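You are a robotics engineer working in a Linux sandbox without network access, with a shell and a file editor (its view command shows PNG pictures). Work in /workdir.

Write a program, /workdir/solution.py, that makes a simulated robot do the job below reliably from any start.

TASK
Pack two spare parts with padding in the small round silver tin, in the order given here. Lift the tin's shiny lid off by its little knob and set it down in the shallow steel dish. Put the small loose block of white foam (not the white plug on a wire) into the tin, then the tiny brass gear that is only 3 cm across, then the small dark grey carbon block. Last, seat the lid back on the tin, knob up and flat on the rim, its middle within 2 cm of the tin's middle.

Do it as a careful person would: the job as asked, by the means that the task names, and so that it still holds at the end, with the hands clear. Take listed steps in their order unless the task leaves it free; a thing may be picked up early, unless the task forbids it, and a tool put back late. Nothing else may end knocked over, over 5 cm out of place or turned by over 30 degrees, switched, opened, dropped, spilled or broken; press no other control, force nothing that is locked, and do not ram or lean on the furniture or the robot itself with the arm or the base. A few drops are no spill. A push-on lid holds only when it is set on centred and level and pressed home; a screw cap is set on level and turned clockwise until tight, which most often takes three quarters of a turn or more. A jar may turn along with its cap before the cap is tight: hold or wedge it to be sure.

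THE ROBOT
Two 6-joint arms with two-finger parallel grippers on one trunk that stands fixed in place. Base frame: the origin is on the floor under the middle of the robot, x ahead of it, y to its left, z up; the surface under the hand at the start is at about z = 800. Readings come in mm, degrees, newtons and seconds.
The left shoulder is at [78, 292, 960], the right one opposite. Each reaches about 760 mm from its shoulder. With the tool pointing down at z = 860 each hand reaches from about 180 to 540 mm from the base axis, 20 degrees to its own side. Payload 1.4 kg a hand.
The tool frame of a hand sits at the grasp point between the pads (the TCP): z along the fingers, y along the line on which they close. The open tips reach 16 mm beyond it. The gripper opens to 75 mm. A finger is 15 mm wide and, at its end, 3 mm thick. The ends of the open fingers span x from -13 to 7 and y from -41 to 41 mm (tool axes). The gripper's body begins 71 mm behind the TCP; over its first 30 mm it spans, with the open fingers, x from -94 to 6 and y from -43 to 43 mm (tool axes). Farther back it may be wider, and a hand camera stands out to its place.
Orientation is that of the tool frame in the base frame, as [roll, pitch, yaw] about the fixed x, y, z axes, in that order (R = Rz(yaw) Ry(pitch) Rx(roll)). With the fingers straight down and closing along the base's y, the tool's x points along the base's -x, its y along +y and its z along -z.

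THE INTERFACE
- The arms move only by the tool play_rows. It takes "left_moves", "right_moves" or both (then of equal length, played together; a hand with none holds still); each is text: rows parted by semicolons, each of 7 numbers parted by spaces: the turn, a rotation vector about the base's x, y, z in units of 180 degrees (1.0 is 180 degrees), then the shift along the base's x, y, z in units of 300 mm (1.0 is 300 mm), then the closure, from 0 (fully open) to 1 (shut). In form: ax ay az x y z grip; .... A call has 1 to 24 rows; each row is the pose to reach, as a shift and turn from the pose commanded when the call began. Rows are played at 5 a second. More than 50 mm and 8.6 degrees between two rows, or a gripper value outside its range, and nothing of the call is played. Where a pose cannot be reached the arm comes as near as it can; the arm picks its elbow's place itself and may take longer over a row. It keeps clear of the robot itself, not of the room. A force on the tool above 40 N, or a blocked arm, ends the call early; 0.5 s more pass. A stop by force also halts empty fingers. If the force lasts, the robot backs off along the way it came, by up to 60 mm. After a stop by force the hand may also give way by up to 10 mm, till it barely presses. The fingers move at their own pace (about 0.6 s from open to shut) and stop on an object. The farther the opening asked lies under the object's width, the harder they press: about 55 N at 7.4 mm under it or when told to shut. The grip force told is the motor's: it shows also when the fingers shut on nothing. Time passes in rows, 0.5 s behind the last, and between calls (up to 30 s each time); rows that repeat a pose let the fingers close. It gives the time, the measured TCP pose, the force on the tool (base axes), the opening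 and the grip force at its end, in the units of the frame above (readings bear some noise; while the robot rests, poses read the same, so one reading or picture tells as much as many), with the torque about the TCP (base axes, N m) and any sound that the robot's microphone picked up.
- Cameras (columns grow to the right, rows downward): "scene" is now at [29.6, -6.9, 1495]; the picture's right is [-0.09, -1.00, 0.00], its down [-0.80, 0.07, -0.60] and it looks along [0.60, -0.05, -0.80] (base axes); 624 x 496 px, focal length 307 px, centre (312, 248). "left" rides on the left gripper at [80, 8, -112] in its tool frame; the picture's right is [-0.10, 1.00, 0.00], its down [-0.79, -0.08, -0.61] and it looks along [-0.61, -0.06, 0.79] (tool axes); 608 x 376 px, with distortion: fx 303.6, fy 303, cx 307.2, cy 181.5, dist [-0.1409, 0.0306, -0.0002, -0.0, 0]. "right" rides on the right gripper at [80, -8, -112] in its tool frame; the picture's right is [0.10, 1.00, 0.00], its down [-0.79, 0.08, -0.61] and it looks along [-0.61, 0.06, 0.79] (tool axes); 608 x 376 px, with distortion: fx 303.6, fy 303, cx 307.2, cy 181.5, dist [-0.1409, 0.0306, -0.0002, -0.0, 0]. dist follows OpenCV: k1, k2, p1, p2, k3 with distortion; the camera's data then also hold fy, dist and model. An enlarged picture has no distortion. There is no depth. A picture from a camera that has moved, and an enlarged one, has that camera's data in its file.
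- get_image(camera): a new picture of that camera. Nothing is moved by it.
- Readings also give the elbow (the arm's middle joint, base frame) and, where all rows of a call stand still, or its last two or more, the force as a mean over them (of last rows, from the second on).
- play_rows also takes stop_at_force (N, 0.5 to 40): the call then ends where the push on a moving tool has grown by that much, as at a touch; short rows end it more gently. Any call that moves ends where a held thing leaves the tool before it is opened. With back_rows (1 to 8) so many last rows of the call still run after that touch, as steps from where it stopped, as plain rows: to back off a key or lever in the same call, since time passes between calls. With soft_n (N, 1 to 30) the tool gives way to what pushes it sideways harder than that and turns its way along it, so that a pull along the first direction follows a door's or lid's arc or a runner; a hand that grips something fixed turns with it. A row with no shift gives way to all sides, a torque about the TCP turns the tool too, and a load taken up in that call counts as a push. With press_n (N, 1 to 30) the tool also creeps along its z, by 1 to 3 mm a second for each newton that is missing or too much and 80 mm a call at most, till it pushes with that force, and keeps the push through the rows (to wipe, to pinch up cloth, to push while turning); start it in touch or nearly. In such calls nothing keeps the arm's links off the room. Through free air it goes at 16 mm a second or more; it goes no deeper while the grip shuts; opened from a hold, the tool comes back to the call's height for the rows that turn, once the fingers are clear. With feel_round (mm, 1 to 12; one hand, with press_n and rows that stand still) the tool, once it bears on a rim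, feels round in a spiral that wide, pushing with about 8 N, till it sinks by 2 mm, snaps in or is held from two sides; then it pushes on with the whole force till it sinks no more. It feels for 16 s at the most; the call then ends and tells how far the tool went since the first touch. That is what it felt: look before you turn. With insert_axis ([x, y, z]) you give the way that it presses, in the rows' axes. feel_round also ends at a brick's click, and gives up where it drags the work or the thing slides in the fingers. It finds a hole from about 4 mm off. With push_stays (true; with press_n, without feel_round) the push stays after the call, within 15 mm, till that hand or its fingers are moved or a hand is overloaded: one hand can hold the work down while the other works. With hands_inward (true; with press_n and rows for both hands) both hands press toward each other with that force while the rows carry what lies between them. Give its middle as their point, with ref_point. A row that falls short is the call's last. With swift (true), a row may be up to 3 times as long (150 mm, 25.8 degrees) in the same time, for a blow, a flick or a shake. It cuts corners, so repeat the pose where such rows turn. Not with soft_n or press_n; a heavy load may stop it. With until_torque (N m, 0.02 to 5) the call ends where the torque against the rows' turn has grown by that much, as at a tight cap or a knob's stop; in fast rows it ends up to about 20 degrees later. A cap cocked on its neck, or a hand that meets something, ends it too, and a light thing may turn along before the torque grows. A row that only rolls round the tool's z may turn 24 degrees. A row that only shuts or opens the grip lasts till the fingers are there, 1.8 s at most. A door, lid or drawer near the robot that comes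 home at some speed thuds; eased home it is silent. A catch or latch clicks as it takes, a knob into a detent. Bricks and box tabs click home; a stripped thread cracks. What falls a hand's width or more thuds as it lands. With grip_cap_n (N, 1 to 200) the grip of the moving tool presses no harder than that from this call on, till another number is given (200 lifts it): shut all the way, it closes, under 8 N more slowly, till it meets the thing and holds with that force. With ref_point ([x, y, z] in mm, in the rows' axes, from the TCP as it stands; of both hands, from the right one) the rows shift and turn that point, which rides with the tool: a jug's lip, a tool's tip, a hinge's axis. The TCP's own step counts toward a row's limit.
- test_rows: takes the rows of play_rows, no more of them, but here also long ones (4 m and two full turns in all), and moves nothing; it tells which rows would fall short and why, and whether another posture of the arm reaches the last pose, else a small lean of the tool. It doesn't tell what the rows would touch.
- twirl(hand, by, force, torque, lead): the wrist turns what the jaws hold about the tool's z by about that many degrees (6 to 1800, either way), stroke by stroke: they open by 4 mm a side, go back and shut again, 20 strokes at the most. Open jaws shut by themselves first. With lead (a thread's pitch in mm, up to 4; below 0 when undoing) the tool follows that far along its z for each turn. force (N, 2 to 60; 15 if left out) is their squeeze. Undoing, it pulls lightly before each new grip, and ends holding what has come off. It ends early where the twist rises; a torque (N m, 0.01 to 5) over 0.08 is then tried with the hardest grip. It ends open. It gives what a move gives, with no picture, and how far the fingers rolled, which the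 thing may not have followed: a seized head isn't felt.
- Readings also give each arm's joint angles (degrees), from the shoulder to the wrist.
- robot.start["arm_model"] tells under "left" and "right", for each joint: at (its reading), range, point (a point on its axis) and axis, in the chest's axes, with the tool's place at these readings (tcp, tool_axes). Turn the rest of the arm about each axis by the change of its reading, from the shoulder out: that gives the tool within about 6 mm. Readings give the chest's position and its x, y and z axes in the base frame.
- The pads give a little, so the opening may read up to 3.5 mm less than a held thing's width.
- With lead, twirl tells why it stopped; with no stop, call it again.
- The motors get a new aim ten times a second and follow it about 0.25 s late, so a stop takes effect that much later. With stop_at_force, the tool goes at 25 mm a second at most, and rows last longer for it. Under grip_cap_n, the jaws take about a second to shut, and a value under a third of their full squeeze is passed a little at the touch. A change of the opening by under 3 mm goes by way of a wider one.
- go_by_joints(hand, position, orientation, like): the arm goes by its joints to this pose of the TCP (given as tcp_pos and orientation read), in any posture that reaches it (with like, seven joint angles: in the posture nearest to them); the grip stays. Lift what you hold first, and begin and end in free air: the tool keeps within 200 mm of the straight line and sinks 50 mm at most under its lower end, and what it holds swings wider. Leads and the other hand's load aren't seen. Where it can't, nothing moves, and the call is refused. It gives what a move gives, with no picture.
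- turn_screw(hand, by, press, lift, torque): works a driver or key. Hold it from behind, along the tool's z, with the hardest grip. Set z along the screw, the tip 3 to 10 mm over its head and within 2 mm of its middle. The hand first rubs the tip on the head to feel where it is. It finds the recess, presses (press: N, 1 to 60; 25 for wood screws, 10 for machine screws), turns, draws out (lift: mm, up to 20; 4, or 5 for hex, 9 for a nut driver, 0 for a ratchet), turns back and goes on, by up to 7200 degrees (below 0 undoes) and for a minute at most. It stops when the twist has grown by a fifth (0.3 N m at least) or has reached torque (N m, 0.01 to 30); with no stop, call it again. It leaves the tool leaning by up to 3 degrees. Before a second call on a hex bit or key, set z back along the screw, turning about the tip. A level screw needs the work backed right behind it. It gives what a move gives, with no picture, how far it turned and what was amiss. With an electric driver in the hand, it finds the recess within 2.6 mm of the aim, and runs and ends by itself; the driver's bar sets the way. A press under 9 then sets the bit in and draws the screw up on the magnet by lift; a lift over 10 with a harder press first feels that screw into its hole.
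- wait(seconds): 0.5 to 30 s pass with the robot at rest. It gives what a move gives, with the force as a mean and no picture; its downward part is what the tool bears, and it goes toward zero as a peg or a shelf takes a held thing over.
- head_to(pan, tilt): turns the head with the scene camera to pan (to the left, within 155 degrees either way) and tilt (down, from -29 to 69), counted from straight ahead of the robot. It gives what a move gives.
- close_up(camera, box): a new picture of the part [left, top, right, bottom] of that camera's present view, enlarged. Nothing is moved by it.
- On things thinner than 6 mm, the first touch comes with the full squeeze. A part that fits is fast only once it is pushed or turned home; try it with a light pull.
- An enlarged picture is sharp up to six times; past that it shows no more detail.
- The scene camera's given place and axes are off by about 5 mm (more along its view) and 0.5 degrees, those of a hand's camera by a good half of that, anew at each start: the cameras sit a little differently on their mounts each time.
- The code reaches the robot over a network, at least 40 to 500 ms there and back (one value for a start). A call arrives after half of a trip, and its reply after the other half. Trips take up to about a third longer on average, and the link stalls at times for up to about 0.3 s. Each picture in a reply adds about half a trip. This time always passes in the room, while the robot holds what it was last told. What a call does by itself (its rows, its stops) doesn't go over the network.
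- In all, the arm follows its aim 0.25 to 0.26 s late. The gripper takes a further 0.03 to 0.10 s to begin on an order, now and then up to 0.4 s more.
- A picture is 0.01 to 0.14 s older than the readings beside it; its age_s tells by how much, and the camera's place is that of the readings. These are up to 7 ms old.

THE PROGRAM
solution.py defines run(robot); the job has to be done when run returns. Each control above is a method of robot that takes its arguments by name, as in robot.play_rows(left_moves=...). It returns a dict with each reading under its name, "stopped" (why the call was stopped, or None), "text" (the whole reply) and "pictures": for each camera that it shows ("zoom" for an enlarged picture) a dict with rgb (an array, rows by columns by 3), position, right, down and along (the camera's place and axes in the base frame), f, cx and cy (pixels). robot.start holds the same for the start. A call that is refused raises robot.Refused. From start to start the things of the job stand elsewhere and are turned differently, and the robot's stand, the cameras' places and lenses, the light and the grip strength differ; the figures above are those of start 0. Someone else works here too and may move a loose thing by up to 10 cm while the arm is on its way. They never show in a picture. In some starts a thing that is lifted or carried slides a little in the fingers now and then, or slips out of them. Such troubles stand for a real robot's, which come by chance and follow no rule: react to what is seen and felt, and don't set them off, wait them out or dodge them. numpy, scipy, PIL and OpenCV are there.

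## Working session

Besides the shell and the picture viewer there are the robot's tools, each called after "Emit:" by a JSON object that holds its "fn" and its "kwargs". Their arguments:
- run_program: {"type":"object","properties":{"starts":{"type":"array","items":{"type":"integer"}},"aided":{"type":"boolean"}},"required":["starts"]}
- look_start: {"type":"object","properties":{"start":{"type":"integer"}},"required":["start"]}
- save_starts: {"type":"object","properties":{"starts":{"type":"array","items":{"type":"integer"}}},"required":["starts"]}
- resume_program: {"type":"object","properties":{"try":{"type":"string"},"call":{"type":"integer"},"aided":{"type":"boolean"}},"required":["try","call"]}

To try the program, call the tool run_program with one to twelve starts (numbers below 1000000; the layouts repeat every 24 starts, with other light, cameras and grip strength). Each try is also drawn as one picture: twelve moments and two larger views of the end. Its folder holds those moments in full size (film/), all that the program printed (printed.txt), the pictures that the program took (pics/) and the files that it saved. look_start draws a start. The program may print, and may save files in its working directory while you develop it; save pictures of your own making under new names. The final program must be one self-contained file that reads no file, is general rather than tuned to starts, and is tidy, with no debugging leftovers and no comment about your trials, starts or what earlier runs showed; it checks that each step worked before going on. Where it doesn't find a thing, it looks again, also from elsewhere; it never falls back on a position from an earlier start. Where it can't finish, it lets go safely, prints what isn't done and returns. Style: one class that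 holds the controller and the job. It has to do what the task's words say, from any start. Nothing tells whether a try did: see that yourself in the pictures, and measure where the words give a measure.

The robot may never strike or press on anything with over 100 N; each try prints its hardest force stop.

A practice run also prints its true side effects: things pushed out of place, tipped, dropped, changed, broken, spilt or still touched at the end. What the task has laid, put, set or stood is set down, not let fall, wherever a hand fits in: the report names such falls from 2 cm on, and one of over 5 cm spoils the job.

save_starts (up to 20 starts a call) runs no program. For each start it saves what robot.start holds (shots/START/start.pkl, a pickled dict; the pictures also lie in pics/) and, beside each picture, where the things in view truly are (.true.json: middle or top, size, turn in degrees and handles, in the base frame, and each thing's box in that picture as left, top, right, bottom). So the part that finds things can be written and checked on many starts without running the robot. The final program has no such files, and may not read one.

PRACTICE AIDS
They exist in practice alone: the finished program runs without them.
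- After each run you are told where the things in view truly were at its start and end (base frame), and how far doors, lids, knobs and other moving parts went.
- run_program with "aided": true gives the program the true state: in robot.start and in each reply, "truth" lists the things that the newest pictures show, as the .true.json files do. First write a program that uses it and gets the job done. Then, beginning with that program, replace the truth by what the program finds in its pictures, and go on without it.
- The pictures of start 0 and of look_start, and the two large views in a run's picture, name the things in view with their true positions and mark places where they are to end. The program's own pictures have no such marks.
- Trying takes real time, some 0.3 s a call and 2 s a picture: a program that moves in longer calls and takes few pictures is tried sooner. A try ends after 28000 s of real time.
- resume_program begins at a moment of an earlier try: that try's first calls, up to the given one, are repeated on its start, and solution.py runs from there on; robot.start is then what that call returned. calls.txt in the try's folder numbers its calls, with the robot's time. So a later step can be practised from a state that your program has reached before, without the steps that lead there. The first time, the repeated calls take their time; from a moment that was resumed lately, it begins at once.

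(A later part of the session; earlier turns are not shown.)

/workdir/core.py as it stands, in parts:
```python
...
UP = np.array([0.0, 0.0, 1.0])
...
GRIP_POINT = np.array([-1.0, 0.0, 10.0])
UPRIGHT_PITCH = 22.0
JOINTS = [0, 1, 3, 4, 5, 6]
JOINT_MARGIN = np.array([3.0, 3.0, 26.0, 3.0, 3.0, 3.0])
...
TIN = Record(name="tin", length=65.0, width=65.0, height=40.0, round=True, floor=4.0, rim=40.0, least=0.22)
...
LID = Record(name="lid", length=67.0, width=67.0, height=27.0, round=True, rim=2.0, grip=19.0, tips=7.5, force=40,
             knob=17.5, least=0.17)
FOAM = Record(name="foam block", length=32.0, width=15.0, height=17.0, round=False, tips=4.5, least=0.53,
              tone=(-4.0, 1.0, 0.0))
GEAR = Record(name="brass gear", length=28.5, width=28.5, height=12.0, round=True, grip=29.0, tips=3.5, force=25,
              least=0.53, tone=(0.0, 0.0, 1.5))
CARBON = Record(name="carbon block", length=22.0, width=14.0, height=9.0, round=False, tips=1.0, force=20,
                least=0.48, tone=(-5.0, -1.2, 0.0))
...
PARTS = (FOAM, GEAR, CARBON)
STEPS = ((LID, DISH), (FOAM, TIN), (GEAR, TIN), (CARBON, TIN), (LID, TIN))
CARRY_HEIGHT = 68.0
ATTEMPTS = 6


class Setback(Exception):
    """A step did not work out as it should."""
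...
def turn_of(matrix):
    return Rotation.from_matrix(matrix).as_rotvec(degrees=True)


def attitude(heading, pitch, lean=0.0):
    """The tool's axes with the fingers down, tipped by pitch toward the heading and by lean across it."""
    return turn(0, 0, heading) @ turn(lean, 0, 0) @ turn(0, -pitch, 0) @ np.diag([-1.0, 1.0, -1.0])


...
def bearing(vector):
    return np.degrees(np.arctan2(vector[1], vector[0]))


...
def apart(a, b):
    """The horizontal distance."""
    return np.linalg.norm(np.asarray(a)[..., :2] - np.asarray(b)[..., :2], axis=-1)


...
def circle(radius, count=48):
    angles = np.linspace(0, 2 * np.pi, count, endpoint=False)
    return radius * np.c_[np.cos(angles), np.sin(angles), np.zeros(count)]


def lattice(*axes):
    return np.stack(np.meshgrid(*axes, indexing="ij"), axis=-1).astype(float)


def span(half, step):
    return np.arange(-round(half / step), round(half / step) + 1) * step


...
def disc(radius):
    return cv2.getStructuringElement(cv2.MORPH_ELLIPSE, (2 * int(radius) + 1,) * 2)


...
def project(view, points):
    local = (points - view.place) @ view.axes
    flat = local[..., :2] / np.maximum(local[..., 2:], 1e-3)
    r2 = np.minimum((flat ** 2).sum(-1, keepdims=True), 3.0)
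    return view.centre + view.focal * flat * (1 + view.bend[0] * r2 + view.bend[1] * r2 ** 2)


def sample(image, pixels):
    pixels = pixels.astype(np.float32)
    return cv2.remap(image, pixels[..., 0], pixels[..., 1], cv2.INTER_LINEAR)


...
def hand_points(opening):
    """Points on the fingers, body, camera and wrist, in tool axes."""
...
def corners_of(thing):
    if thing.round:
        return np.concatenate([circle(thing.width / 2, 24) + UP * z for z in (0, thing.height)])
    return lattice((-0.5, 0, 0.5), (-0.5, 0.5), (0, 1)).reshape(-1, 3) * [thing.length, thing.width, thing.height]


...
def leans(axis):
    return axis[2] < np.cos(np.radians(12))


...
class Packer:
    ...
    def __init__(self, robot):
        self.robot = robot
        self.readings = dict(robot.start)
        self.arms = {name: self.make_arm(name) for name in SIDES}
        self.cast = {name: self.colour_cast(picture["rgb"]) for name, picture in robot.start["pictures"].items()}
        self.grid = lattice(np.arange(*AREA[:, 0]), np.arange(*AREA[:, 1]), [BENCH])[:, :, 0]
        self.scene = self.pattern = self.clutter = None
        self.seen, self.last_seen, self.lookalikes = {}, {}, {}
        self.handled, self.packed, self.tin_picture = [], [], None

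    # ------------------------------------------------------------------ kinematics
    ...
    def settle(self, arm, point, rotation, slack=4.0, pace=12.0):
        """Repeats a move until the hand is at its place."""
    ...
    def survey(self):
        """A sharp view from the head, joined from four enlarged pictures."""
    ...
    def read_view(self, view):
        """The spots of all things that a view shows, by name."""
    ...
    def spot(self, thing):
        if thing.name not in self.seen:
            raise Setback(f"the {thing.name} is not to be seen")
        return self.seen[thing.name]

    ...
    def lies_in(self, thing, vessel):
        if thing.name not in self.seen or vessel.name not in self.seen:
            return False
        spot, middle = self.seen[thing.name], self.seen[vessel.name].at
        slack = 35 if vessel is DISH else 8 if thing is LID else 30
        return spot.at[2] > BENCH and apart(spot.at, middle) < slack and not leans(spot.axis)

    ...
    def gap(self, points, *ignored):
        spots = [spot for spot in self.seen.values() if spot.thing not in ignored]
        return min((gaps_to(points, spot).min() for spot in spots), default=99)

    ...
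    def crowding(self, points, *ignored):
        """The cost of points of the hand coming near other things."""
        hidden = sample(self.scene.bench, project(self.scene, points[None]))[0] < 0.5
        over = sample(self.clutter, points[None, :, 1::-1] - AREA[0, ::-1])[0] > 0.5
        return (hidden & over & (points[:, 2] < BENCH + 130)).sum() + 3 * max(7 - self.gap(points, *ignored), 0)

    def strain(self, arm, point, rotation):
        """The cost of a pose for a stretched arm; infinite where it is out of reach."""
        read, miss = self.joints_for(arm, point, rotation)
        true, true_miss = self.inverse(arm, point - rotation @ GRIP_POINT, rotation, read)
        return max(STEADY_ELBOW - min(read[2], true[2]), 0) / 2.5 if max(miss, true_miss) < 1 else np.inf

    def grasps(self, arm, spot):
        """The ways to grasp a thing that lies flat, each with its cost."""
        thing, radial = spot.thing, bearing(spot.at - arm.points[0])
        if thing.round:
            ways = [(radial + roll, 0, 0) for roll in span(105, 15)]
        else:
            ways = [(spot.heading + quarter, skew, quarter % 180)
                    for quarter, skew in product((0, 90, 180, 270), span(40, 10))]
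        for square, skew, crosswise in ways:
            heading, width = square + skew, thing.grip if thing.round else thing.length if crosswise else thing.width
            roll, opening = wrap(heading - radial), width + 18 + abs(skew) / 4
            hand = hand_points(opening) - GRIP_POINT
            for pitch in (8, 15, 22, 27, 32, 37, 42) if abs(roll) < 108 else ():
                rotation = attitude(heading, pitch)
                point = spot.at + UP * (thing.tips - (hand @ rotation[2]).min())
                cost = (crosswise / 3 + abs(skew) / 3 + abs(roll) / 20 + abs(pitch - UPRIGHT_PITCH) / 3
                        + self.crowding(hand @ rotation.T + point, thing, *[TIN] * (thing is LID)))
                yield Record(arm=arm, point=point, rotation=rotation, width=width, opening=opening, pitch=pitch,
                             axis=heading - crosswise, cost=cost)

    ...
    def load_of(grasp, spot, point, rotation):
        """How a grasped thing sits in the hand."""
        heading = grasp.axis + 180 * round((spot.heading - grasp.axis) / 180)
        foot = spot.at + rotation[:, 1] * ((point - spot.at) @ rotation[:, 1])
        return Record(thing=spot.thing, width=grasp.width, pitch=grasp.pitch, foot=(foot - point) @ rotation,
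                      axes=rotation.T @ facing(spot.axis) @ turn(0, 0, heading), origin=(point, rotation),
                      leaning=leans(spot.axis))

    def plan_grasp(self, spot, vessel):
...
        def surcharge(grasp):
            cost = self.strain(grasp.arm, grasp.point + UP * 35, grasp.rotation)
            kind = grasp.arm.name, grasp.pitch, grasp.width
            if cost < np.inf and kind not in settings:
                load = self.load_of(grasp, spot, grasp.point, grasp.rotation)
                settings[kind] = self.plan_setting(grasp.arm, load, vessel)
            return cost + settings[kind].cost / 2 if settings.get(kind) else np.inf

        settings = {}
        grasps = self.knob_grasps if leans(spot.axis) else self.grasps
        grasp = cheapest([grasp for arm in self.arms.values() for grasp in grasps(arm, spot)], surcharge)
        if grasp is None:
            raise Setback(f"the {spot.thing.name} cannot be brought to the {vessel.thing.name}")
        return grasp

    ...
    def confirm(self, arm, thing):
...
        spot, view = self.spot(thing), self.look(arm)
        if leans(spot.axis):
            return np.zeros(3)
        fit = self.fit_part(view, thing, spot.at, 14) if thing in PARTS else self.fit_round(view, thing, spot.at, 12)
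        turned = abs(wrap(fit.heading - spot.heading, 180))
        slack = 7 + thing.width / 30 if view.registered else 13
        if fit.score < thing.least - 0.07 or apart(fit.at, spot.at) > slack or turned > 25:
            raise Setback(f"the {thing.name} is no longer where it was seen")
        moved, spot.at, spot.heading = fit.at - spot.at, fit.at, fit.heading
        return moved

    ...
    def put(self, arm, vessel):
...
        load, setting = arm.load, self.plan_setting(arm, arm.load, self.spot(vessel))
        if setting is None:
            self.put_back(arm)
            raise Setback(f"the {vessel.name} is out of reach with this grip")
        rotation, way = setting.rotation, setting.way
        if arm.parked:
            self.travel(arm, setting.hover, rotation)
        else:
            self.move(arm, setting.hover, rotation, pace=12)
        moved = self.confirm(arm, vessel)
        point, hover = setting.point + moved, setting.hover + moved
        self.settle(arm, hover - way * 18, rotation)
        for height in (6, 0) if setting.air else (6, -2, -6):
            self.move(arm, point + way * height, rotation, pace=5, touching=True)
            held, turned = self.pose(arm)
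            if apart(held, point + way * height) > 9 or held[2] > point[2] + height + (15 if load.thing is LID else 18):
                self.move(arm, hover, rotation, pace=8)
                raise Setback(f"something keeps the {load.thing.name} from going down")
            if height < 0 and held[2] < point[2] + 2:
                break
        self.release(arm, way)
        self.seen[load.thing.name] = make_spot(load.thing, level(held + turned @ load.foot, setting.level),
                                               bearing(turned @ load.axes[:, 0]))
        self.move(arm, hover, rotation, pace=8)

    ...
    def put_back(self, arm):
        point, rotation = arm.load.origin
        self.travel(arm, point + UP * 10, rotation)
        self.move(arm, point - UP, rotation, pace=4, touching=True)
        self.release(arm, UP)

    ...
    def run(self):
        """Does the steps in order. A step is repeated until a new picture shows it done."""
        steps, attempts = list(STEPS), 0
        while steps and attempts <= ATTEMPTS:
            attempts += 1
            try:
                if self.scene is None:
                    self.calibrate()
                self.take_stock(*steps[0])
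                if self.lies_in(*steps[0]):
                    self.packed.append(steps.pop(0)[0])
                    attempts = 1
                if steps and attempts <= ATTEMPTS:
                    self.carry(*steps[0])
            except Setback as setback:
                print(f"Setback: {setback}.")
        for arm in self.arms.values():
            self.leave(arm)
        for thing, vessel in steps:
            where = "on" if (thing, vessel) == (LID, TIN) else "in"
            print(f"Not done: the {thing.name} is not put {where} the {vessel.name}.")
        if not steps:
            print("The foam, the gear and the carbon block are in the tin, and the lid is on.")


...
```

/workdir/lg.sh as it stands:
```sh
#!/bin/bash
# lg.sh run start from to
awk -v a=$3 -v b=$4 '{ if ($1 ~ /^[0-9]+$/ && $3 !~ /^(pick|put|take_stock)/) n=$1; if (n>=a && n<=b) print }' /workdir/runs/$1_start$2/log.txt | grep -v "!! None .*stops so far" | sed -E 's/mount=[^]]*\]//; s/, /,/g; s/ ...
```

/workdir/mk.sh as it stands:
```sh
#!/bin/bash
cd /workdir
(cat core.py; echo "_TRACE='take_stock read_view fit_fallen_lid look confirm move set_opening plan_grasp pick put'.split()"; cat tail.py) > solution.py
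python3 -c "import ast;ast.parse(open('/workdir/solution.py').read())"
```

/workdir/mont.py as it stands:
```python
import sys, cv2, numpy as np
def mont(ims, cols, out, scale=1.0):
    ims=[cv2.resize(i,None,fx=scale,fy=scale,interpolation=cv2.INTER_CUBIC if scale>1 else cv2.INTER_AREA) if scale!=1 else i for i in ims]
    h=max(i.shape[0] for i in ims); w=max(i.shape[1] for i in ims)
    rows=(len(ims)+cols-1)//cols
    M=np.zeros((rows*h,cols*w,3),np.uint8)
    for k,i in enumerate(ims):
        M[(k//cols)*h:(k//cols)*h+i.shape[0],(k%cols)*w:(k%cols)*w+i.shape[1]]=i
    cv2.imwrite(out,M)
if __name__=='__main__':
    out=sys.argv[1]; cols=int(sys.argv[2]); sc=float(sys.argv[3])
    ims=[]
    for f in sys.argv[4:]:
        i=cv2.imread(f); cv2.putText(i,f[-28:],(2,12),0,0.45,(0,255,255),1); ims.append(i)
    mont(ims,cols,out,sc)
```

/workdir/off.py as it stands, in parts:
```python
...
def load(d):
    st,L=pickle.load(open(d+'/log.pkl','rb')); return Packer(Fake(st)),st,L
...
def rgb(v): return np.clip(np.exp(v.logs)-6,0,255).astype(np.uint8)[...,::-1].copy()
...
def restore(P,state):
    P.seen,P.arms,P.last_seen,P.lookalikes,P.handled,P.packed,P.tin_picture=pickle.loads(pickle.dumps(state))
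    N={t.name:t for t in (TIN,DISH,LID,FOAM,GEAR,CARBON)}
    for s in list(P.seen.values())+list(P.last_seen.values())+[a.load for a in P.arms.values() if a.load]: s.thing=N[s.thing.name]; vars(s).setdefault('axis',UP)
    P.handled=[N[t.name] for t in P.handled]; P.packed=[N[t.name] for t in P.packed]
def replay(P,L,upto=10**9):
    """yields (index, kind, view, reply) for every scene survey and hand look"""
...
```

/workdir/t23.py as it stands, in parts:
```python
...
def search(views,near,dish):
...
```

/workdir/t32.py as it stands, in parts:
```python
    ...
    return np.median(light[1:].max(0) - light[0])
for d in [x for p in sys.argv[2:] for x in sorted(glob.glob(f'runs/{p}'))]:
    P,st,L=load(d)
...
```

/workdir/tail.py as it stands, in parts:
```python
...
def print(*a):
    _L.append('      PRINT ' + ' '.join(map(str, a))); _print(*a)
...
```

View /workdir/v/a.png

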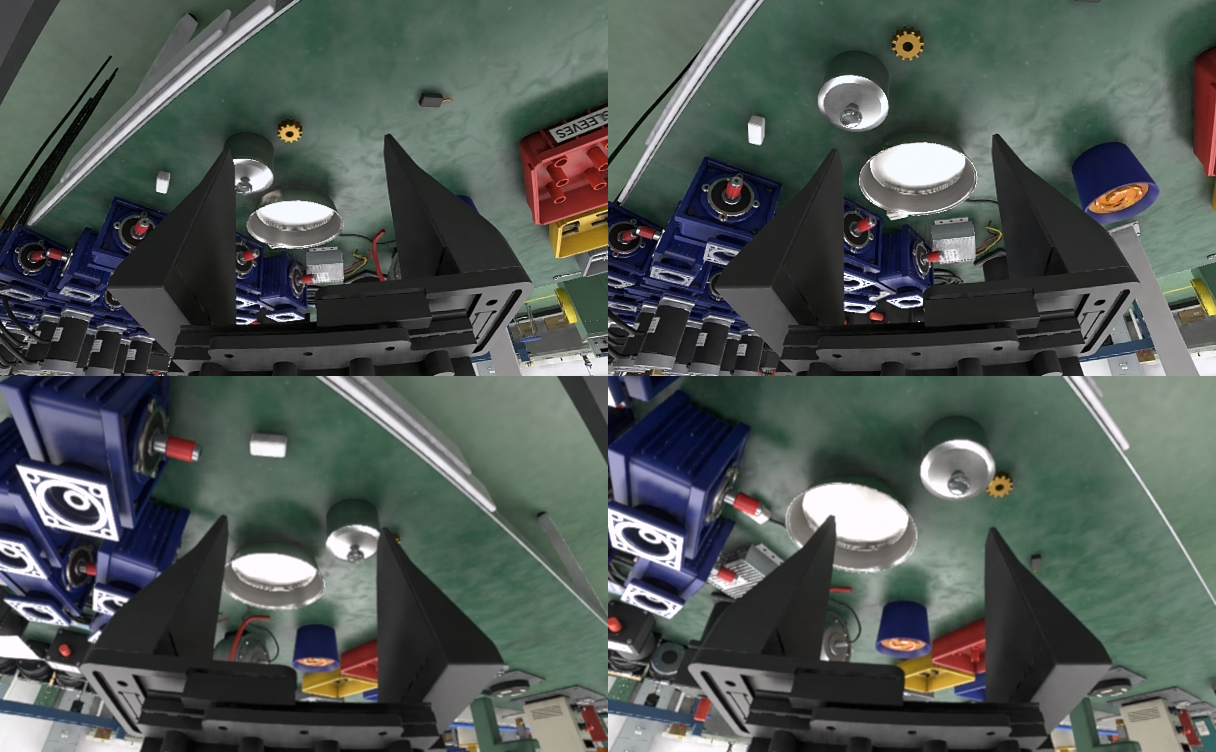

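```bash
cd /workdir && python3 - <<'EOF'
import cv2,numpy as np,glob
d='runs/022_start115/pics/'
ims=[cv2.resize(cv2.imread(d+f'{n:03d}_right.png')[20:300,150:460],None,fx=2,fy=2,interpolation=cv2.INTER_CUBIC) for n in (49,71)]
e='runs/022_start113/pics/'
fs=sorted(glob.glob(e+'*_right.png')); print(fs)
ims+=[cv2.resize(cv2.imread(f)[20:300,150:460],None,fx=2,fy=2,interpolation=cv2.INTER_CUBIC) for f in (fs[4],d+'042_right.png')]
cv2.imwrite('v/a.png',np.vstack([np.hstack(ims[:2]),np.hstack(ims[2:4])]))
EOF
```

```text
['runs/022_start113/pics/000_right.png', 'runs/022_start113/pics/022_right.png', 'runs/022_start113/pics/037_right.png', 'runs/022_start113/pics/043_right.png', 'runs/022_start113/pics/051_right.png', 'runs/022_start113/pics/142_right.png', 'runs/022_start113/pics/145_right.png', 'runs/022_start113/pics/151_right.png', 'runs/022_start113/pics/172_right.png', 'runs/022_start113/pics/176_right.png', 'runs/022_start113/pics/182_right.png']
```

View /workdir/v/a.png

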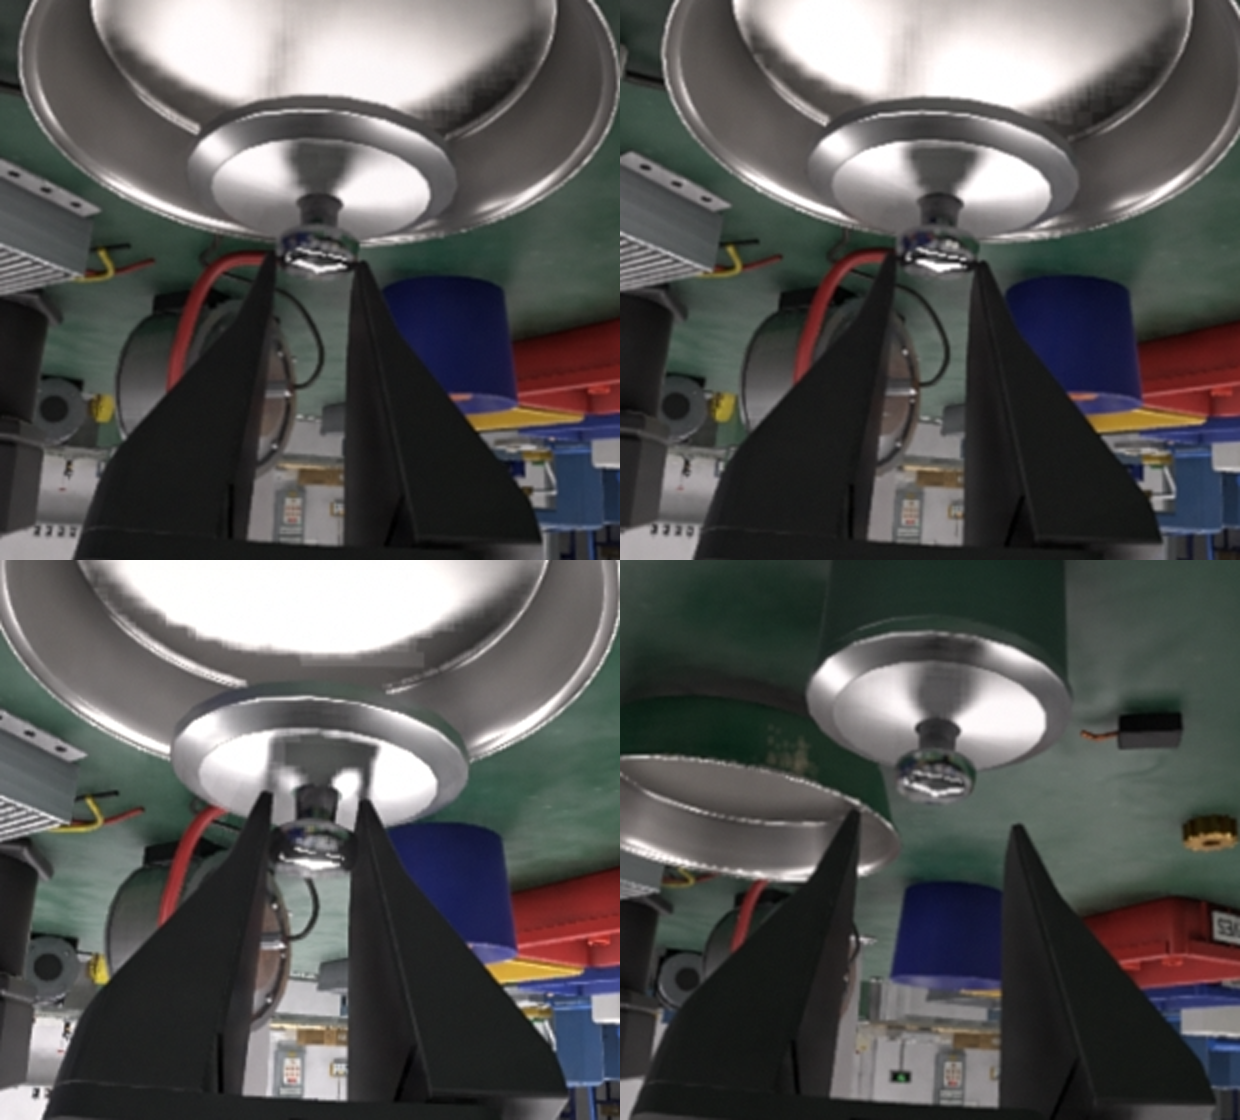

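```bash
cd /workdir && python3 - <<'EOF'
s=open('core.py').read()
def rep(old,new):
    global s
    assert s.count(old)==1,(s.count(old),old); s=s.replace(old,new)
rep("ATTEMPTS = 6\n","SLIDE = 20.0\nATTEMPTS = 6\n")
rep("CARRY_HEIGHT = 68.0\n","# A load is carried with its foot at CARRY_HEIGHT over the bench, and may hang up to SLIDE lower than it was grasped.\nCARRY_HEIGHT = 68.0\n")
rep("                      leaning=leans(spot.axis))","                      leaning=leans(spot.axis), tries=0)")
rep('''        if setting is None:
            self.put_back(arm)
            raise Setback(f"the {vessel.name} is out of reach with this grip")
''','''        if setting is None or load.tries == 2:
            self.put_back(arm)
            raise Setback(f"with this grip the {load.thing.name} does not get to the {vessel.name}")
''')
rep('''        self.settle(arm, hover - way * 18, rotation)
''','''        load.tries += 1
        self.settle(arm, hover - way * 12, rotation)
''')
rep('''            if apart(held, point + way * height) > 9 or held[2] > point[2] + height + (15 if load.thing is LID else 18):
''','''            over = held[2] - point[2]
            if apart(held, point + way * height) > 9 or over > SLIDE:
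''')
rep('''            if height < 0 and held[2] < point[2] + 2:
''','''            if over > height + 8 or (height < 0 and over < 2):
''')
rep('"""Lowers the load into or onto the vessel, lets go and draws back."""','"""Lowers the load into or onto the vessel until it is down or borne, lets go and draws back."""')
open('core.py','w').write(s)
EOF
awk 'length>120{print FNR": "length}' core.py; python3 - <<'EOF'
import re,glob,collections,numpy as np
S=collections.defaultdict(list); Q=[]
for f in glob.glob('/workdir/runs/022_*/log.txt'):
    for l in open(f):
        m=re.search(r'confirm\(\w+,([a-z ]+)\) -> (\S+).*score=(\S+)',l)
        if m: S[m[1]+(' EXC' if m[2]=='EXC' else '')].append(float(m[3]))
        m=re.search(r'look\(\w+\) -> view\((\d+), (\w+)\)',l)
        if m: Q.append((int(m[1]),m[2]))
for k,v in S.items(): print(k,len(v),np.percentile(v,[0,10,50,100]).round(2))
print(sorted(Q)[:8],sum(q[1]=='False' for q in Q),len(Q))
EOF
grep -n "PRINT\|pick(\|put(\|fit_fallen\|read_view" runs/022_start110/log.txt | sed -E 's/, /,/g; s/\.0\b//g; s/ +/ /g' | cut -c1-150 | head -12; sed -n 50,58p runs/022_start115/calls.txt
```

```text
lid 32 [0.15 0.17 0.22 0.32]
dish 13 [0.14 0.17 0.29 0.34]
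foam block 14 [0.73 0.78 0.85 0.91]
tin EXC 1 [-0.33 -0.33 -0.33 -0.33]
tin 28 [0.32 0.35 0.48 0.62]
brass gear 16 [0.8  0.81 0.83 0.85]
carbon block 14 [0.62 0.63 0.71 0.78]
[(89, 'True'), (93, 'True'), (95, 'True'), (110, 'True'), (113, 'True'), (131, 'True'), (132, 'True'), (133, 'True')] 0 134
14: 26 39 read_view(view)dish[536.7,7.3,800]0.36 tin[405.2,1,800] lid[405.2,1,840]0.39 foam[370.5,-138,800]0.80 bras[345.5,131.5,800]0.83 carb[550,201
15: 38 74 pick(lid,dish) -> EXC
32: PRINT Setback: the lid slipped out of the fingers.
36: 46 81 read_view(view)dish[536.7,7.3,800]0.36 tin[405.2,1,800] lid[403.7,4.1,840]0.35 foam[370.5,-138,800]0.80 bras[345.5,131.5,800]0.83 carb[550,2
37: 58 116 pick(lid,dish) -> left
53: 67 133 put(left,dish)
67: 75 140 read_view(view)dish[536.7,7.3,800]0.35 tin[404,1.1,800]0.67 lid[543.2,11.8,814]0.25 foam[370.5,-138,800]0.80 bras[345.5,131.5,800]0.83 carb
68: 86 181 pick(foam block,tin) -> left
83: 96 202 put(left,tin)
98:104 208 read_view(view)dish[536.7,7.3,800]0.35 tin[404.5,2.7,800]0.67 lid[543.2,12,814]0.25 foam[415,13.3,804] bras[345.5,131.5,800]0.83 carb[550,2
99:115 263 pick(brass gear,tin) -> right
114:126 285 put(right,tin)
50 99.1 s head_to
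51 99.2 s get_image
52 99.3 s close_up
53 99.5 s close_up
54 99.7 s close_up
55 99.9 s close_up
56 107.2 s play_rows
57 111.5 s play_rows
58 111.6 s get_image
```

```bash
cd /workdir && python3 - <<'EOF'
s=open('core.py').read()
def rep(old,new):
    global s
    assert s.count(old)==1,(s.count(old),old); s=s.replace(old,new)
rep("        self.seen, self.last_seen, self.lookalikes = {}, {}, {}\n","        self.seen, self.last_seen, self.lookalikes, self.doubted = {}, {}, {}, {}\n")
rep('''        """Looks from the hand whether a thing is still at its spot, and gives the small correction."""
''','''        """Looks from the hand whether a thing is still at its spot, and gives the small correction.

        Shiny things may show poorly from the hand. One that was doubted, and that the head has since found at the
        same place, is taken to be there unless bare bench shows instead.
        """
''')
rep('''            raise Setback(f"the {thing.name} is no longer where it was seen")
''','''            if thing not in PARTS and fit.score > 0 and apart(self.doubted.get(thing.name, UP), spot.at) < 4:
                return np.zeros(3)
            self.doubted[thing.name] = spot.at
            raise Setback(f"the {thing.name} is no longer where it was seen")
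''')
rep('''                    attempts = 1
''','''                    self.doubted, attempts = {}, 1
''')
open('core.py','w').write(s)
EOF
awk 'length>120{print FNR": "length}' core.py; cp core.py core_v7.py; ./mk.sh; sed -n '/def confirm/,/def leave/p' core.py
```

```text
    def confirm(self, arm, thing):
        """Looks from the hand whether a thing is still at its spot, and gives the small correction.

        Shiny things may show poorly from the hand. One that was doubted, and that the head has since found at the
        same place, is taken to be there unless bare bench shows instead.
        """
        spot, view = self.spot(thing), self.look(arm)
        if leans(spot.axis):
            return np.zeros(3)
        fit = self.fit_part(view, thing, spot.at, 14) if thing in PARTS else self.fit_round(view, thing, spot.at, 12)
        turned = abs(wrap(fit.heading - spot.heading, 180))
        slack = 7 + thing.width / 30 if view.registered else 13
        if fit.score < thing.least - 0.07 or apart(fit.at, spot.at) > slack or turned > 25:
            if thing not in PARTS and fit.score > 0 and apart(self.doubted.get(thing.name, UP), spot.at) < 4:
                return np.zeros(3)
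            self.doubted[thing.name] = spot.at
            raise Setback(f"the {thing.name} is no longer where it was seen")
        moved, spot.at, spot.heading = fit.at - spot.at, fit.at, fit.heading
        return moved

    def pick(self, thing, vessel):
        """Grasps and lifts a thing, and gives the arm that holds it."""
        spot = self.spot(thing)
        grasp = self.plan_grasp(spot, self.spot(vessel))
        arm, point = grasp.arm, grasp.point
        self.set_opening(arm, FULL_OPENING)
        self.travel(arm, point + UP * 25 - 30 * grasp.rotation[:, 2], grasp.rotation)
        point = point + self.confirm(arm, thing)
        self.set_opening(arm, grasp.opening)
        self.settle(arm, point + UP * 24, grasp.rotation)
        point = point + self.confirm(arm, thing)
        self.settle(arm, point, grasp.rotation, slack=2.8, pace=6)
        if thing is FOAM:
            self.set_opening(arm, grasp.width - 8)
        else:
            self.set_opening(arm, 0, grip_cap_n=thing.force)
        if not self.holds(arm, thing) or self.opening(arm) > grasp.width + 9:
            self.set_opening(arm, grasp.opening)
            raise Setback(f"the fingers missed the {thing.name}")
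        point, rotation = self.pose(arm)
        arm.load = self.load_of(grasp, spot, point, rotation)
        self.last_seen[thing.name] = self.seen.pop(thing.name)
        self.handled.append(thing)
        lowest = spot.at[2] - np.linalg.norm(spot.axis[:2]) * thing.width / 2
        self.rise(arm, BENCH + CARRY_HEIGHT + point[2] - lowest, pace=16)
        return arm

    def put(self, arm, vessel):
        """Lowers the load into or onto the vessel until it is down or borne, lets go and draws back."""
        load, setting = arm.load, self.plan_setting(arm, arm.load, self.spot(vessel))
        if setting is None or load.tries == 2:
            self.put_back(arm)
            raise Setback(f"with this grip the {load.thing.name} does not get to the {vessel.name}")
        rotation, way = setting.rotation, setting.way
        if arm.parked:
            self.travel(arm, setting.hover, rotation)
        else:
            self.move(arm, setting.hover, rotation, pace=12)
        moved = self.confirm(arm, vessel)
        point, hover = setting.point + moved, setting.hover + moved
        load.tries += 1
        self.settle(arm, hover - way * 12, rotation)
        for height in (6, 0) if setting.air else (6, -2, -6):
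            self.move(arm, point + way * height, rotation, pace=5, touching=True)
            held, turned = self.pose(arm)
            over = held[2] - point[2]
            if apart(held, point + way * height) > 9 or over > SLIDE:
                self.move(arm, hover, rotation, pace=8)
                raise Setback(f"something keeps the {load.thing.name} from going down")
            if over > height + 8 or (height < 0 and over < 2):
                break
        self.release(arm, way)
        self.seen[load.thing.name] = make_spot(load.thing, level(held + turned @ load.foot, setting.level),
                                               bearing(turned @ load.axes[:, 0]))
        self.move(arm, hover, rotation, pace=8)

    def release(self, arm, way):
        """Opens in steps while drawing back, so that the fingers stay clear of the tin's wall."""
        load, arm.load = arm.load, None
        for spare in (25,) if load.thing is LID else (4, 11):
            self.set_opening(arm, load.width + spare)
            if self.opening(arm) < load.width + spare - 1.5:
                self.set_opening(arm, self.opening(arm) - 3)
            point, rotation = self.pose(arm)
            self.move(arm, point + 8 * way, rotation, pace=5, touching=True)

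    def put_back(self, arm):
        point, rotation = arm.load.origin
        self.travel(arm, point + UP * 10, rotation)
        self.move(arm, point - UP, rotation, pace=4, touching=True)
        self.release(arm, UP)

    def carry(self, thing, vessel):
        """Takes a thing to the vessel. A leaning lid is first laid flat in the dish."""
        arm = self.holder(thing)
        if arm.load.leaning if arm else leans(self.spot(thing).axis):
            vessel = DISH
        self.put(arm or self.pick(thing, vessel), vessel)

    def leave(self, arm):
```

Emit:
{"fn": "run_program", "kwargs": {"starts": [115,105]}}

```text
start 115: the program ran to its end; ended at 339 s after 169 calls; force stops 0; side effects: none; picture: runs/023_start115/film.png
truly, at the start (base frame, mm): plug middle [460.0, 0.0, 853.0], turned -180.0 degrees; steel parts dish middle [600.0, -30.0, 821.0], turned 180.0 degrees; foam piece middle [425.0, -139.0, 809.0]; dross tin middle [460.0, 0.0, 820.0], turned -180.0 degrees; brass pinion middle [541.0, 208.0, 806.0], turned -48.0 degrees; carbon brush middle [489.0, 96.0, 804.0], turned -50.0 degrees; worm gearbox middle [467.0, -269.0, 859.0], turned -164.0 degrees; output shaft middle [446.0, -212.0, 850.0], turned to -0.0 degrees (shut -2.0, open 2.0); worm gearbox middle [463.0, -453.0, 859.0], turned -80.0 degrees; output shaft middle [464.0, -457.0, 850.0], turned to 0.0 degrees (shut -2.0, open 2.0); output shaft middle [382.0, -511.0, 850.0], turned to -0.0 degrees (shut -2.0, open 2.0); output shaft middle [569.0, -276.0, 850.0], turned to -0.0 degrees (shut -2.0, open 2.0); worm gearbox middle [371.0, -571.0, 859.0], turned 166.0 degrees; worm gearbox middle [591.0, -333.0, 859.0], turned -162.0 degrees; worm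 gearbox middle [625.0, -207.0, 859.0], turned -178.0 degrees; output shaft middle [619.0, -146.0, 850.0], turned to -0.0 degrees (shut -2.0, open 2.0)
truly, at the end (base frame, mm): plug middle [460.0, 2.0, 853.0], turned -165.0 degrees; steel parts dish middle [600.0, -30.0, 821.0], turned 180.0 degrees; foam piece middle [448.0, -12.0, 813.0]; dross tin middle [460.0, 1.0, 820.0], turned 179.0 degrees; brass pinion middle [466.0, 2.0, 810.0], turned -153.0 degrees; carbon brush middle [460.0, -2.0, 820.0], turned -66.0 degrees; worm gearbox middle [467.0, -269.0, 859.0], turned -164.0 degrees; output shaft middle [382.0, -511.0, 850.0], turned to -0.0 degrees (shut -2.0, open 2.0); output shaft middle [446.0, -212.0, 850.0], turned to -0.0 degrees (shut -2.0, open 2.0); worm gearbox middle [463.0, -453.0, 859.0], turned -80.0 degrees; output shaft middle [464.0, -457.0, 850.0], turned to 0.0 degrees (shut -2.0, open 2.0); worm gearbox middle [371.0, -571.0, 859.0], turned 166.0 degrees; output shaft middle [569.0, -276.0, 850.0], turned to -0.0 degrees (shut -2.0, open 2.0); worm gearbox middle [591.0, -333.0, 859.0], turned -162.0 degrees; gear motor middle [495.0, -576.0, 922.0], turned -172.0 degrees; worm gearbox middle [625.0, -207.0, 859.0], turned -178.0 degrees
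truly, parts that move: output shaft turns from -2 (shut) to 2 (open) degrees: -0 at the start, -0 to -0 on the way, -0 at the end; output shaft turns from -2 (shut) to 2 (open) degrees: 0 at the start, 0 to 0 on the way, 0 at the end; output shaft turns from -2 (shut) to 2 (open) degrees: -0 at the start, -0 to -0 on the way, -0 at the end; output shaft turns from -2 (shut) to 2 (open) degrees: -0 at the start, -0 to -0 on the way, -0 at the end; output shaft turns from -2 (shut) to 2 (open) degrees: -0 at the start, -0 to -0 on the way, -0 at the end; output shaft turns from -2 (shut) to 2 (open) degrees: -0 at the start, -0 to -0 on the way, -0 at the end; output shaft turns from -2 (shut) to 2 (open) degrees: -0 at the start, -0 to -0 on the way, -0 at the end
The foam, the gear and the carbon block are in the tin, and the lid is on.

start 105: the program ran to its end; ended at 442 s after 182 calls; force stops 0; side effects: none; picture: runs/023_start105/film.png
truly, at the start (base frame, mm): plug middle [410.0, 0.0, 853.0], turned -180.0 degrees; steel parts dish middle [550.0, -30.0, 821.0], turned 180.0 degrees; foam piece middle [375.0, -139.0, 809.0]; dross tin middle [410.0, 0.0, 820.0], turned -180.0 degrees; brass pinion middle [410.0, 67.0, 806.0], turned 92.0 degrees; worm gearbox middle [417.0, -269.0, 859.0], turned -164.0 degrees; output shaft middle [396.0, -212.0, 850.0], turned to -0.0 degrees (shut -2.0, open 2.0); worm gearbox middle [413.0, -453.0, 859.0], turned -80.0 degrees; output shaft middle [414.0, -457.0, 850.0], turned to 0.0 degrees (shut -2.0, open 2.0); output shaft middle [332.0, -511.0, 850.0], turned to -0.0 degrees (shut -2.0, open 2.0); output shaft middle [519.0, -276.0, 850.0], turned to -0.0 degrees (shut -2.0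, open 2.0); worm gearbox middle [541.0, -333.0, 859.0], turned -162.0 degrees; worm gearbox middle [321.0, -571.0, 859.0], turned 166.0 degrees; worm gearbox middle [575.0, -207.0, 859.0], turned -178.0 degrees; output shaft middle [569.0, -146.0, 850.0], turned to -0.0 degrees (shut -2.0, open 2.0); gear motor middle [445.0, -576.0, 922.0], turned -172.0 degrees
truly, at the end (base frame, mm): plug middle [551.0, -30.0, 827.0], turned 169.0 degrees; steel parts dish middle [550.0, -30.0, 821.0], turned -180.0 degrees; foam piece middle [398.0, -6.0, 813.0]; dross tin middle [410.0, 1.0, 820.0], turned 178.0 degrees; brass pinion middle [410.0, 67.0, 806.0], turned 92.0 degrees; carbon brush middle [471.0, 228.0, 804.0], turned 51.0 degrees; worm gearbox middle [417.0, -269.0, 859.0], turned -164.0 degrees; output shaft middle [396.0, -212.0, 850.0], turned to -0.0 degrees (shut -2.0, open 2.0); worm gearbox middle [413.0, -453.0, 859.0], turned -80.0 degrees; output shaft middle [332.0, -511.0, 850.0], turned to -0.0 degrees (shut -2.0, open 2.0); output shaft middle [414.0, -457.0, 850.0], turned to 0.0 degrees (shut -2.0, open 2.0); worm gearbox middle [321.0, -571.0, 859.0], turned 166.0 degrees; output shaft middle [519.0, -276.0, 850.0], turned to -0.0 degrees (shut -2.0, open 2.0); worm gearbox middle [541.0, -333.0, 859.0], turned -162.0 degrees; gear motor middle [445.0, -576.0, 922.0], turned -172.0 degrees; worm gearbox middle [575.0, -207.0, 859.0], turned -178.0 degrees
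truly, parts that move: output shaft turns from -2 (shut) to 2 (open) degrees: -0 at the start, -0 to -0 on the way, -0 at the end; output shaft turns from -2 (shut) to 2 (open) degrees: 0 at the start, 0 to 0 on the way, 0 at the end; output shaft turns from -2 (shut) to 2 (open) degrees: -0 at the start, -0 to -0 on the way, -0 at the end; output shaft turns from -2 (shut) to 2 (open) degrees: -0 at the start, -0 to -0 on the way, -0 at the end; output shaft turns from -2 (shut) to 2 (open) degrees: -0 at the start, -0 to -0 on the way, -0 at the end; output shaft turns from -2 (shut) to 2 (open) degrees: -0 at the start, -0 to -0 on the way, -0 at the end; output shaft turns from -2 (shut) to 2 (open) degrees: -0 at the start, -0 to -0 on the way, -0 at the end
Setback: the brass gear is no longer where it was seen.
Setback: the brass gear is no longer where it was seen.
Setback: the brass gear is no longer where it was seen.
Setback: the brass gear is no longer where it was seen.
Setback: the brass gear is no longer where it was seen.
Setback: the brass gear is no longer where it was seen.
Not done: the brass gear is not put in the tin.
Not done: the carbon block is not put in the tin.
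Not done: the lid is not put on the tin.
```

```bash
cd /workdir && ./lg.sh 023 105 78 125 200 | grep -v "set_opening\|move(" | head -24; ./lg.sh 023 115 38 48 150 | grep "move(" | head -8; cat > t38.py <<'EOF'
from off import *
P,st,L=load(sys.argv[1]); ims=[]
for i,kind,view,r in replay(P,L,int(sys.argv[3])):
    if kind!='scene' and i>=int(sys.argv[2]):
        im=rgb(view); s=P.seen[GEAR.name]
        for u in project(view,s.at+corners_of(GEAR)): cv2.circle(im,tuple(int(round(x)) for x in u),0,(0,0,255),-1)
        ims.append(im); print(i,kind)
cv2.imwrite('v/a.png',np.hstack(ims[:2]))
EOF
python3 t38.py runs/023_start105 86 106
```

```text
 84 162 read_view(view)dish[565.4,-42.7,800]0.41 tin[424.9,-10.7,800]0.65 lid[571.9,-42.3,814]0.30 foam[416,-24.9,804] bras[426,55.5,800]0.81 carb[482,210.5,800]0.65 marks=
 92 204 pick(brass gear,tin) -> EXC
 84 162 plan_grasp(bras[426,55.5,800],tin[424.9,-10.7,800]) -> {arm=right point=[426,55.5,811.7] width=29.00 opening=47.00 pitch=22 axis=74.16 cost=6.83}
 88 196 confirm(right,brass gear) -> [-0.5,1,0] fit=[425.5,56.5,800]0.00 score=0.63
 88 196 look(right) -> view(348,True) shift=[12.1,-8.9,4.1] twist=[2.37,0.28,-0.47]
 92 204 confirm(right,brass gear) -> EXC fit=[425,58,800]0.00 score=0.40
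 92 204 look(right) -> view(124,True) shift=[12.9,-8.9,2.1] twist=[2.38,0.26,-0.35]
 PRINT Setback: the brass gear is no longer where it was seen.
101 215 take_stock(brass gear,tin)
101 215 read_view(view)dish[565.4,-42.7,800]0.41 tin[424.9,-10.7,800]0.65 lid[571.9,-42.3,814]0.30 foam[416,-24.9,804] bras[426,55.5,800]0.82 carb[482,210.5,800]0.66 marks=
108 248 pick(brass gear,tin) -> EXC
101 215 plan_grasp(bras[426,55.5,800],tin[424.9,-10.7,800]) -> {arm=right point=[426,55.5,811.7] width=29.00 opening=47.00 pitch=22 axis=74.16 cost=6.83}
105 243 confirm(right,brass gear) -> [-0.5,1.5,0] fit=[425.5,57,800]0.00 score=0.60
105 243 look(right) -> view(335,True) shift=[12.3,-8.1,3.4] twist=[2.38,0.22,-0.52]
108 248 confirm(right,brass gear) -> EXC fit=[425.5,58,800]0.00 score=0.41
108 248 look(right) -> view(120,True) shift=[14,-9.6,2.3] twist=[2.41,0.1,-0.37]
 PRINT Setback: the brass gear is no longer where it was seen.
117 259 take_stock(brass gear,tin)
117 259 read_view(view)dish[565.4,-42.7,800]0.41 tin[424.9,-10.7,800]0.65 lid[571.9,-42.3,814]0.30 foam[416,-24.9,804] bras[426,55.5,800]0.82 carb[482,210.5,800]0.66 marks=
125 291 pick(brass gear,tin) -> EXC
117 259 plan_grasp(bras[426,55.5,800],tin[424.9,-10.7,800]) -> {arm=right point=[426,55.5,811.7] width=29.00 opening=47.00 pitch=22 axis=74.16 cost=6.83}
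121 284 confirm(right,brass gear) -> [-0.5,1.5,0] fit=[425.5,57,800]0.00 score=0.61
121 284 look(right) -> view(333,True) shift=[12.7,-9.1,3.8] twist=[2.39,0.24,-0.49]
125 291 confirm(right,brass gear) -> EXC fit=[425.5,57.5,800]0.00 score=0.44
 38 67 move(right,[459.7,5.8,883.7],16) err=[-2.5,-1.5,-6.7] op=19.5 ff=37.8 F=[0.2,-0.2,-4.8]
 39 70 move(right,[596.3,-26,883.8]) err=[0.83,-0.04,1.35] op=19.5 ff=38 F=[-8.7,-4.1,-2]
 41 73 move(right,[597.2,-25.5,871.8],12.00) err=[-0.92,-0.14,0.91] op=19.5 ff=37.7 F=[-0.2,0.6,1.5]
 42 75 move(right,[597.2,-25.5,835.8]) err=[-2.34,-0.52,-0.21] op=19.5 ff=37.9 F=[0.2,1.3,1]
 43 77 move(right,[597.2,-25.5,827.8]) err=[-0.79,0.08,1.74] op=19.5 ff=37.9 F=[-7.4,-3.5,1]
 45 80 move(right,[596,-24.2,836.9]) err=[-1.14,-0.2,-2.44] op=43.9 ff=0 F=[3.1,1.6,-1.6]
 46 82 move(right,[597.2,-25.5,883.8]) err=[0.22,1.63,-0.83] op=43.9 ff=0.1 F=[-1.2,-0.7,-1.3]
 47 85 move(right,[389.2,-130.9,975]) err=[-1.2,0.8,3.4] op=43.9 ff=0.1 F=[3,2.1,1.6]
87 right
91 right
104 right
```

View /workdir/v/a.png

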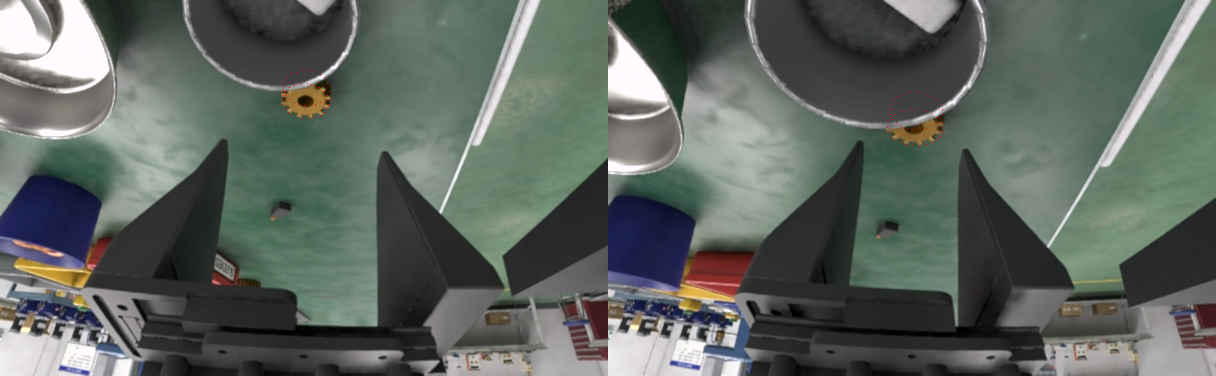

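```bash
cd /workdir && python3 - <<'EOF'
s=open('core.py').read()
def rep(old,new):
    global s
    assert s.count(old)==1,(s.count(old),old); s=s.replace(old,new)
rep("UPRIGHT_PITCH = 22.0\n","HAND_CAMERA = np.array([80.0, 0.0, -112.0])\nUPRIGHT_PITCH = 22.0\n")
rep("        self.handled, self.packed, self.tin_picture = [], [], None\n","        self.handled, self.packed, self.tried, self.tin_picture = [], [], [], None\n")
rep('''        Shiny things may show poorly from the hand. One that was doubted, and that the head has since found at the
        same place, is taken to be there unless bare bench shows instead.
''','''        A thing may show poorly from the hand. If it was doubted, and has since been found at the same place again, a
        faint match is enough.
''')
rep("if thing not in PARTS and fit.score > 0 and apart","if fit.score > 0 and apart")
rep("                    self.doubted, attempts = {}, 1\n","                    self.doubted, self.tried, attempts = {}, [], 1\n")
rep('''            hand = hand_points(opening) - GRIP_POINT
            for pitch in (8, 15, 22, 27, 32, 37, 42) if abs(roll) < 108 else ():
                rotation = attitude(heading, pitch)
                point = spot.at + UP * (thing.tips - (hand @ rotation[2]).min())
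                cost = (crosswise / 3 + abs(skew) / 3 + abs(roll) / 20 + abs(pitch - UPRIGHT_PITCH) / 3
                        + self.crowding(hand @ rotation.T + point, thing, *[TIN] * (thing is LID)))
''','''            hand = hand_points(opening) - GRIP_POINT
            for pitch in (8, 15, 22, 27, 32, 37, 42) if abs(roll) < 108 else ():
                rotation = attitude(heading, pitch)
                point = spot.at + UP * (thing.tips - (hand @ rotation[2]).min())
                sight = point + np.linspace(0, 0.6, 25)[:, None] * (rotation @ (HAND_CAMERA - GRIP_POINT) + UP * 24)
                cost = (crosswise / 3 + abs(skew) / 3 + abs(roll) / 20 + abs(pitch - UPRIGHT_PITCH) / 3
                        + self.crowding(hand @ rotation.T + point, *ignored) + max(12 - self.gap(sight, *ignored), 0) / 3)
''')
rep('''        thing, radial = spot.thing, bearing(spot.at - arm.points[0])
        if thing.round:
''','''        thing, radial = spot.thing, bearing(spot.at - arm.points[0])
        ignored = (LID, TIN) if thing is LID else (thing,)
        if thing.round:
''')
rep('''                cost = (crosswise / 3 + abs(skew) / 3 + abs(roll) / 20 + abs(pitch - UPRIGHT_PITCH) / 3
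                        + self.crowding(hand @ rotation.T + point, *ignored) + max(12 - self.gap(sight, *ignored), 0) / 3)
''','''                hidden = max(12 - self.gap(sight, *ignored), 0)
                cost = ((crosswise + abs(skew) + abs(pitch - UPRIGHT_PITCH) + hidden) / 3 + abs(roll) / 20
                        + self.crowding(hand @ rotation.T + point, *ignored))
''')
rep('''        """The best grasp from which the thing can also be set into or on the vessel."""
        def surcharge(grasp):
            cost = self.strain(grasp.arm, grasp.point + UP * 35, grasp.rotation)
''','''        """The best grasp from which the thing can also be set into or on the vessel; not one that keeps failing."""
        def surcharge(grasp):
            repeats = sum(np.linalg.norm(turn_of(grasp.rotation @ rotation.T)) < 25 for rotation in self.tried)
            cost = 6 * max(repeats - 1, 0) + self.strain(grasp.arm, grasp.point + UP * 35, grasp.rotation)
''')
rep('''        arm, point = grasp.arm, grasp.point
''','''        arm, point = grasp.arm, grasp.point
        self.tried.append(grasp.rotation)
''')
open('core.py','w').write(s)
EOF
awk 'length>120{print FNR": "length}' core.py; cat > t39.py <<'EOF'
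"""visibility of freshly packed parts, and the effect of the sight cost on the planned grasps"""
from off import *
import glob,core_v7 as old
for d in [x for p in sys.argv[1:] for x in sorted(glob.glob(f'runs/{p}'))]:
    P,st,L=load(d); out=''; done=set()
    for i,(c,k,r,state) in enumerate(L):
        if c!='get_image' or k['camera']!='scene': continue
        restore(P,state); P.readings.update(r)
        fresh=[p for p in PARTS if P.lies_in(p,TIN) and p not in P.packed]
        if not fresh: continue
        it=iter(L[i:]); P.robot.head_to=lambda **k:{}
        P.robot.get_image=P.robot.close_up=lambda **k:next(it)[2]
        for a in P.arms.values(): a.parked=True
        view=P.survey(); P.last_seen.update(P.seen); tin=P.read_view(view)['tin']
        points = tin.at + lattice(span(28, 1), span(28, 1), [TIN.rim])[:, :, 0]
        tones, inside = sample(view.tones, project(view, points)), apart(points, tin.at) < 28.5
        tones[..., 1] -= np.percentile(tones[inside][:, 1], 40)
        marks = {FOAM.name:(tones[..., 1] > 0.4) & (tones[..., 2] < 0.25), GEAR.name:tones[..., 2] > 0.5}
        if fresh[0] is CARBON: marks[CARBON.name]=(np.abs(tones - P.tin_picture).max(-1) > 0.3) & (tones[..., 1] < 0.2)
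        m=cv2.morphologyEx((marks[fresh[0].name] & inside).astype(np.uint8), cv2.MORPH_OPEN, disc(1))
        out+=f' {fresh[0].name[:4]} {m.sum():4d}'
    print(d[5:].ljust(13),out,flush=True)
EOF
export OMP_NUM_THREADS=1; python3 t39.py '020_*' '015_*' > au1.txt 2>&1 & python3 t39.py '022_*' '023_*' '016_*' > au2.txt 2>&1; wait; paste au1.txt au2.txt
```

```text
020_start100   foam  446 bras  421 carb  356	022_start108   foam  437 bras  545 carb  252
020_start101   foam  403 bras  571 carb  397	022_start109   foam  409 bras  490 carb  447
020_start102   foam  433 bras  471 carb  318	022_start110   foam  440 bras  450 carb  364
020_start103   foam  372 bras  637 carb  216	022_start111   foam  456 bras  635 carb  127
020_start104   foam  391 bras  576 carb  343	022_start112   foam  458 bras  309 carb  431
020_start105  	022_start113   foam  350 bras  620 carb  469
020_start106   foam  438 bras  628 carb  306	022_start114   foam  347 bras  624 carb  240
020_start107   foam  397 bras  645 carb  242	022_start115  
015_start0     foam  389 bras  622 carb  347	023_start105   foam  368
015_start10    foam  456 bras  639 carb  254	023_start115   foam  327 bras  579 carb  229
015_start11    foam  378 bras  587 carb  262	016_start56    foam  406 bras  564 carb  452
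015_start12    foam  413 bras  561 carb  396	016_start62    foam  410 bras  589 carb  214
015_start18    foam  488 bras  417 carb  429	016_start63    foam  358 bras  592 carb  223
015_start3     foam  353 bras  594 carb  320	016_start65    foam  384 bras  606 carb  299
015_start6     foam  362 bras  571 carb  169	016_start67    foam  472 bras  471 carb  370
015_start9     foam  422 bras  570 carb  371	016_start68    foam  445 bras  496 carb  389
	016_start69    foam  390 bras  596 carb  365
	016_start71    foam  372 bras  626 carb  159
```

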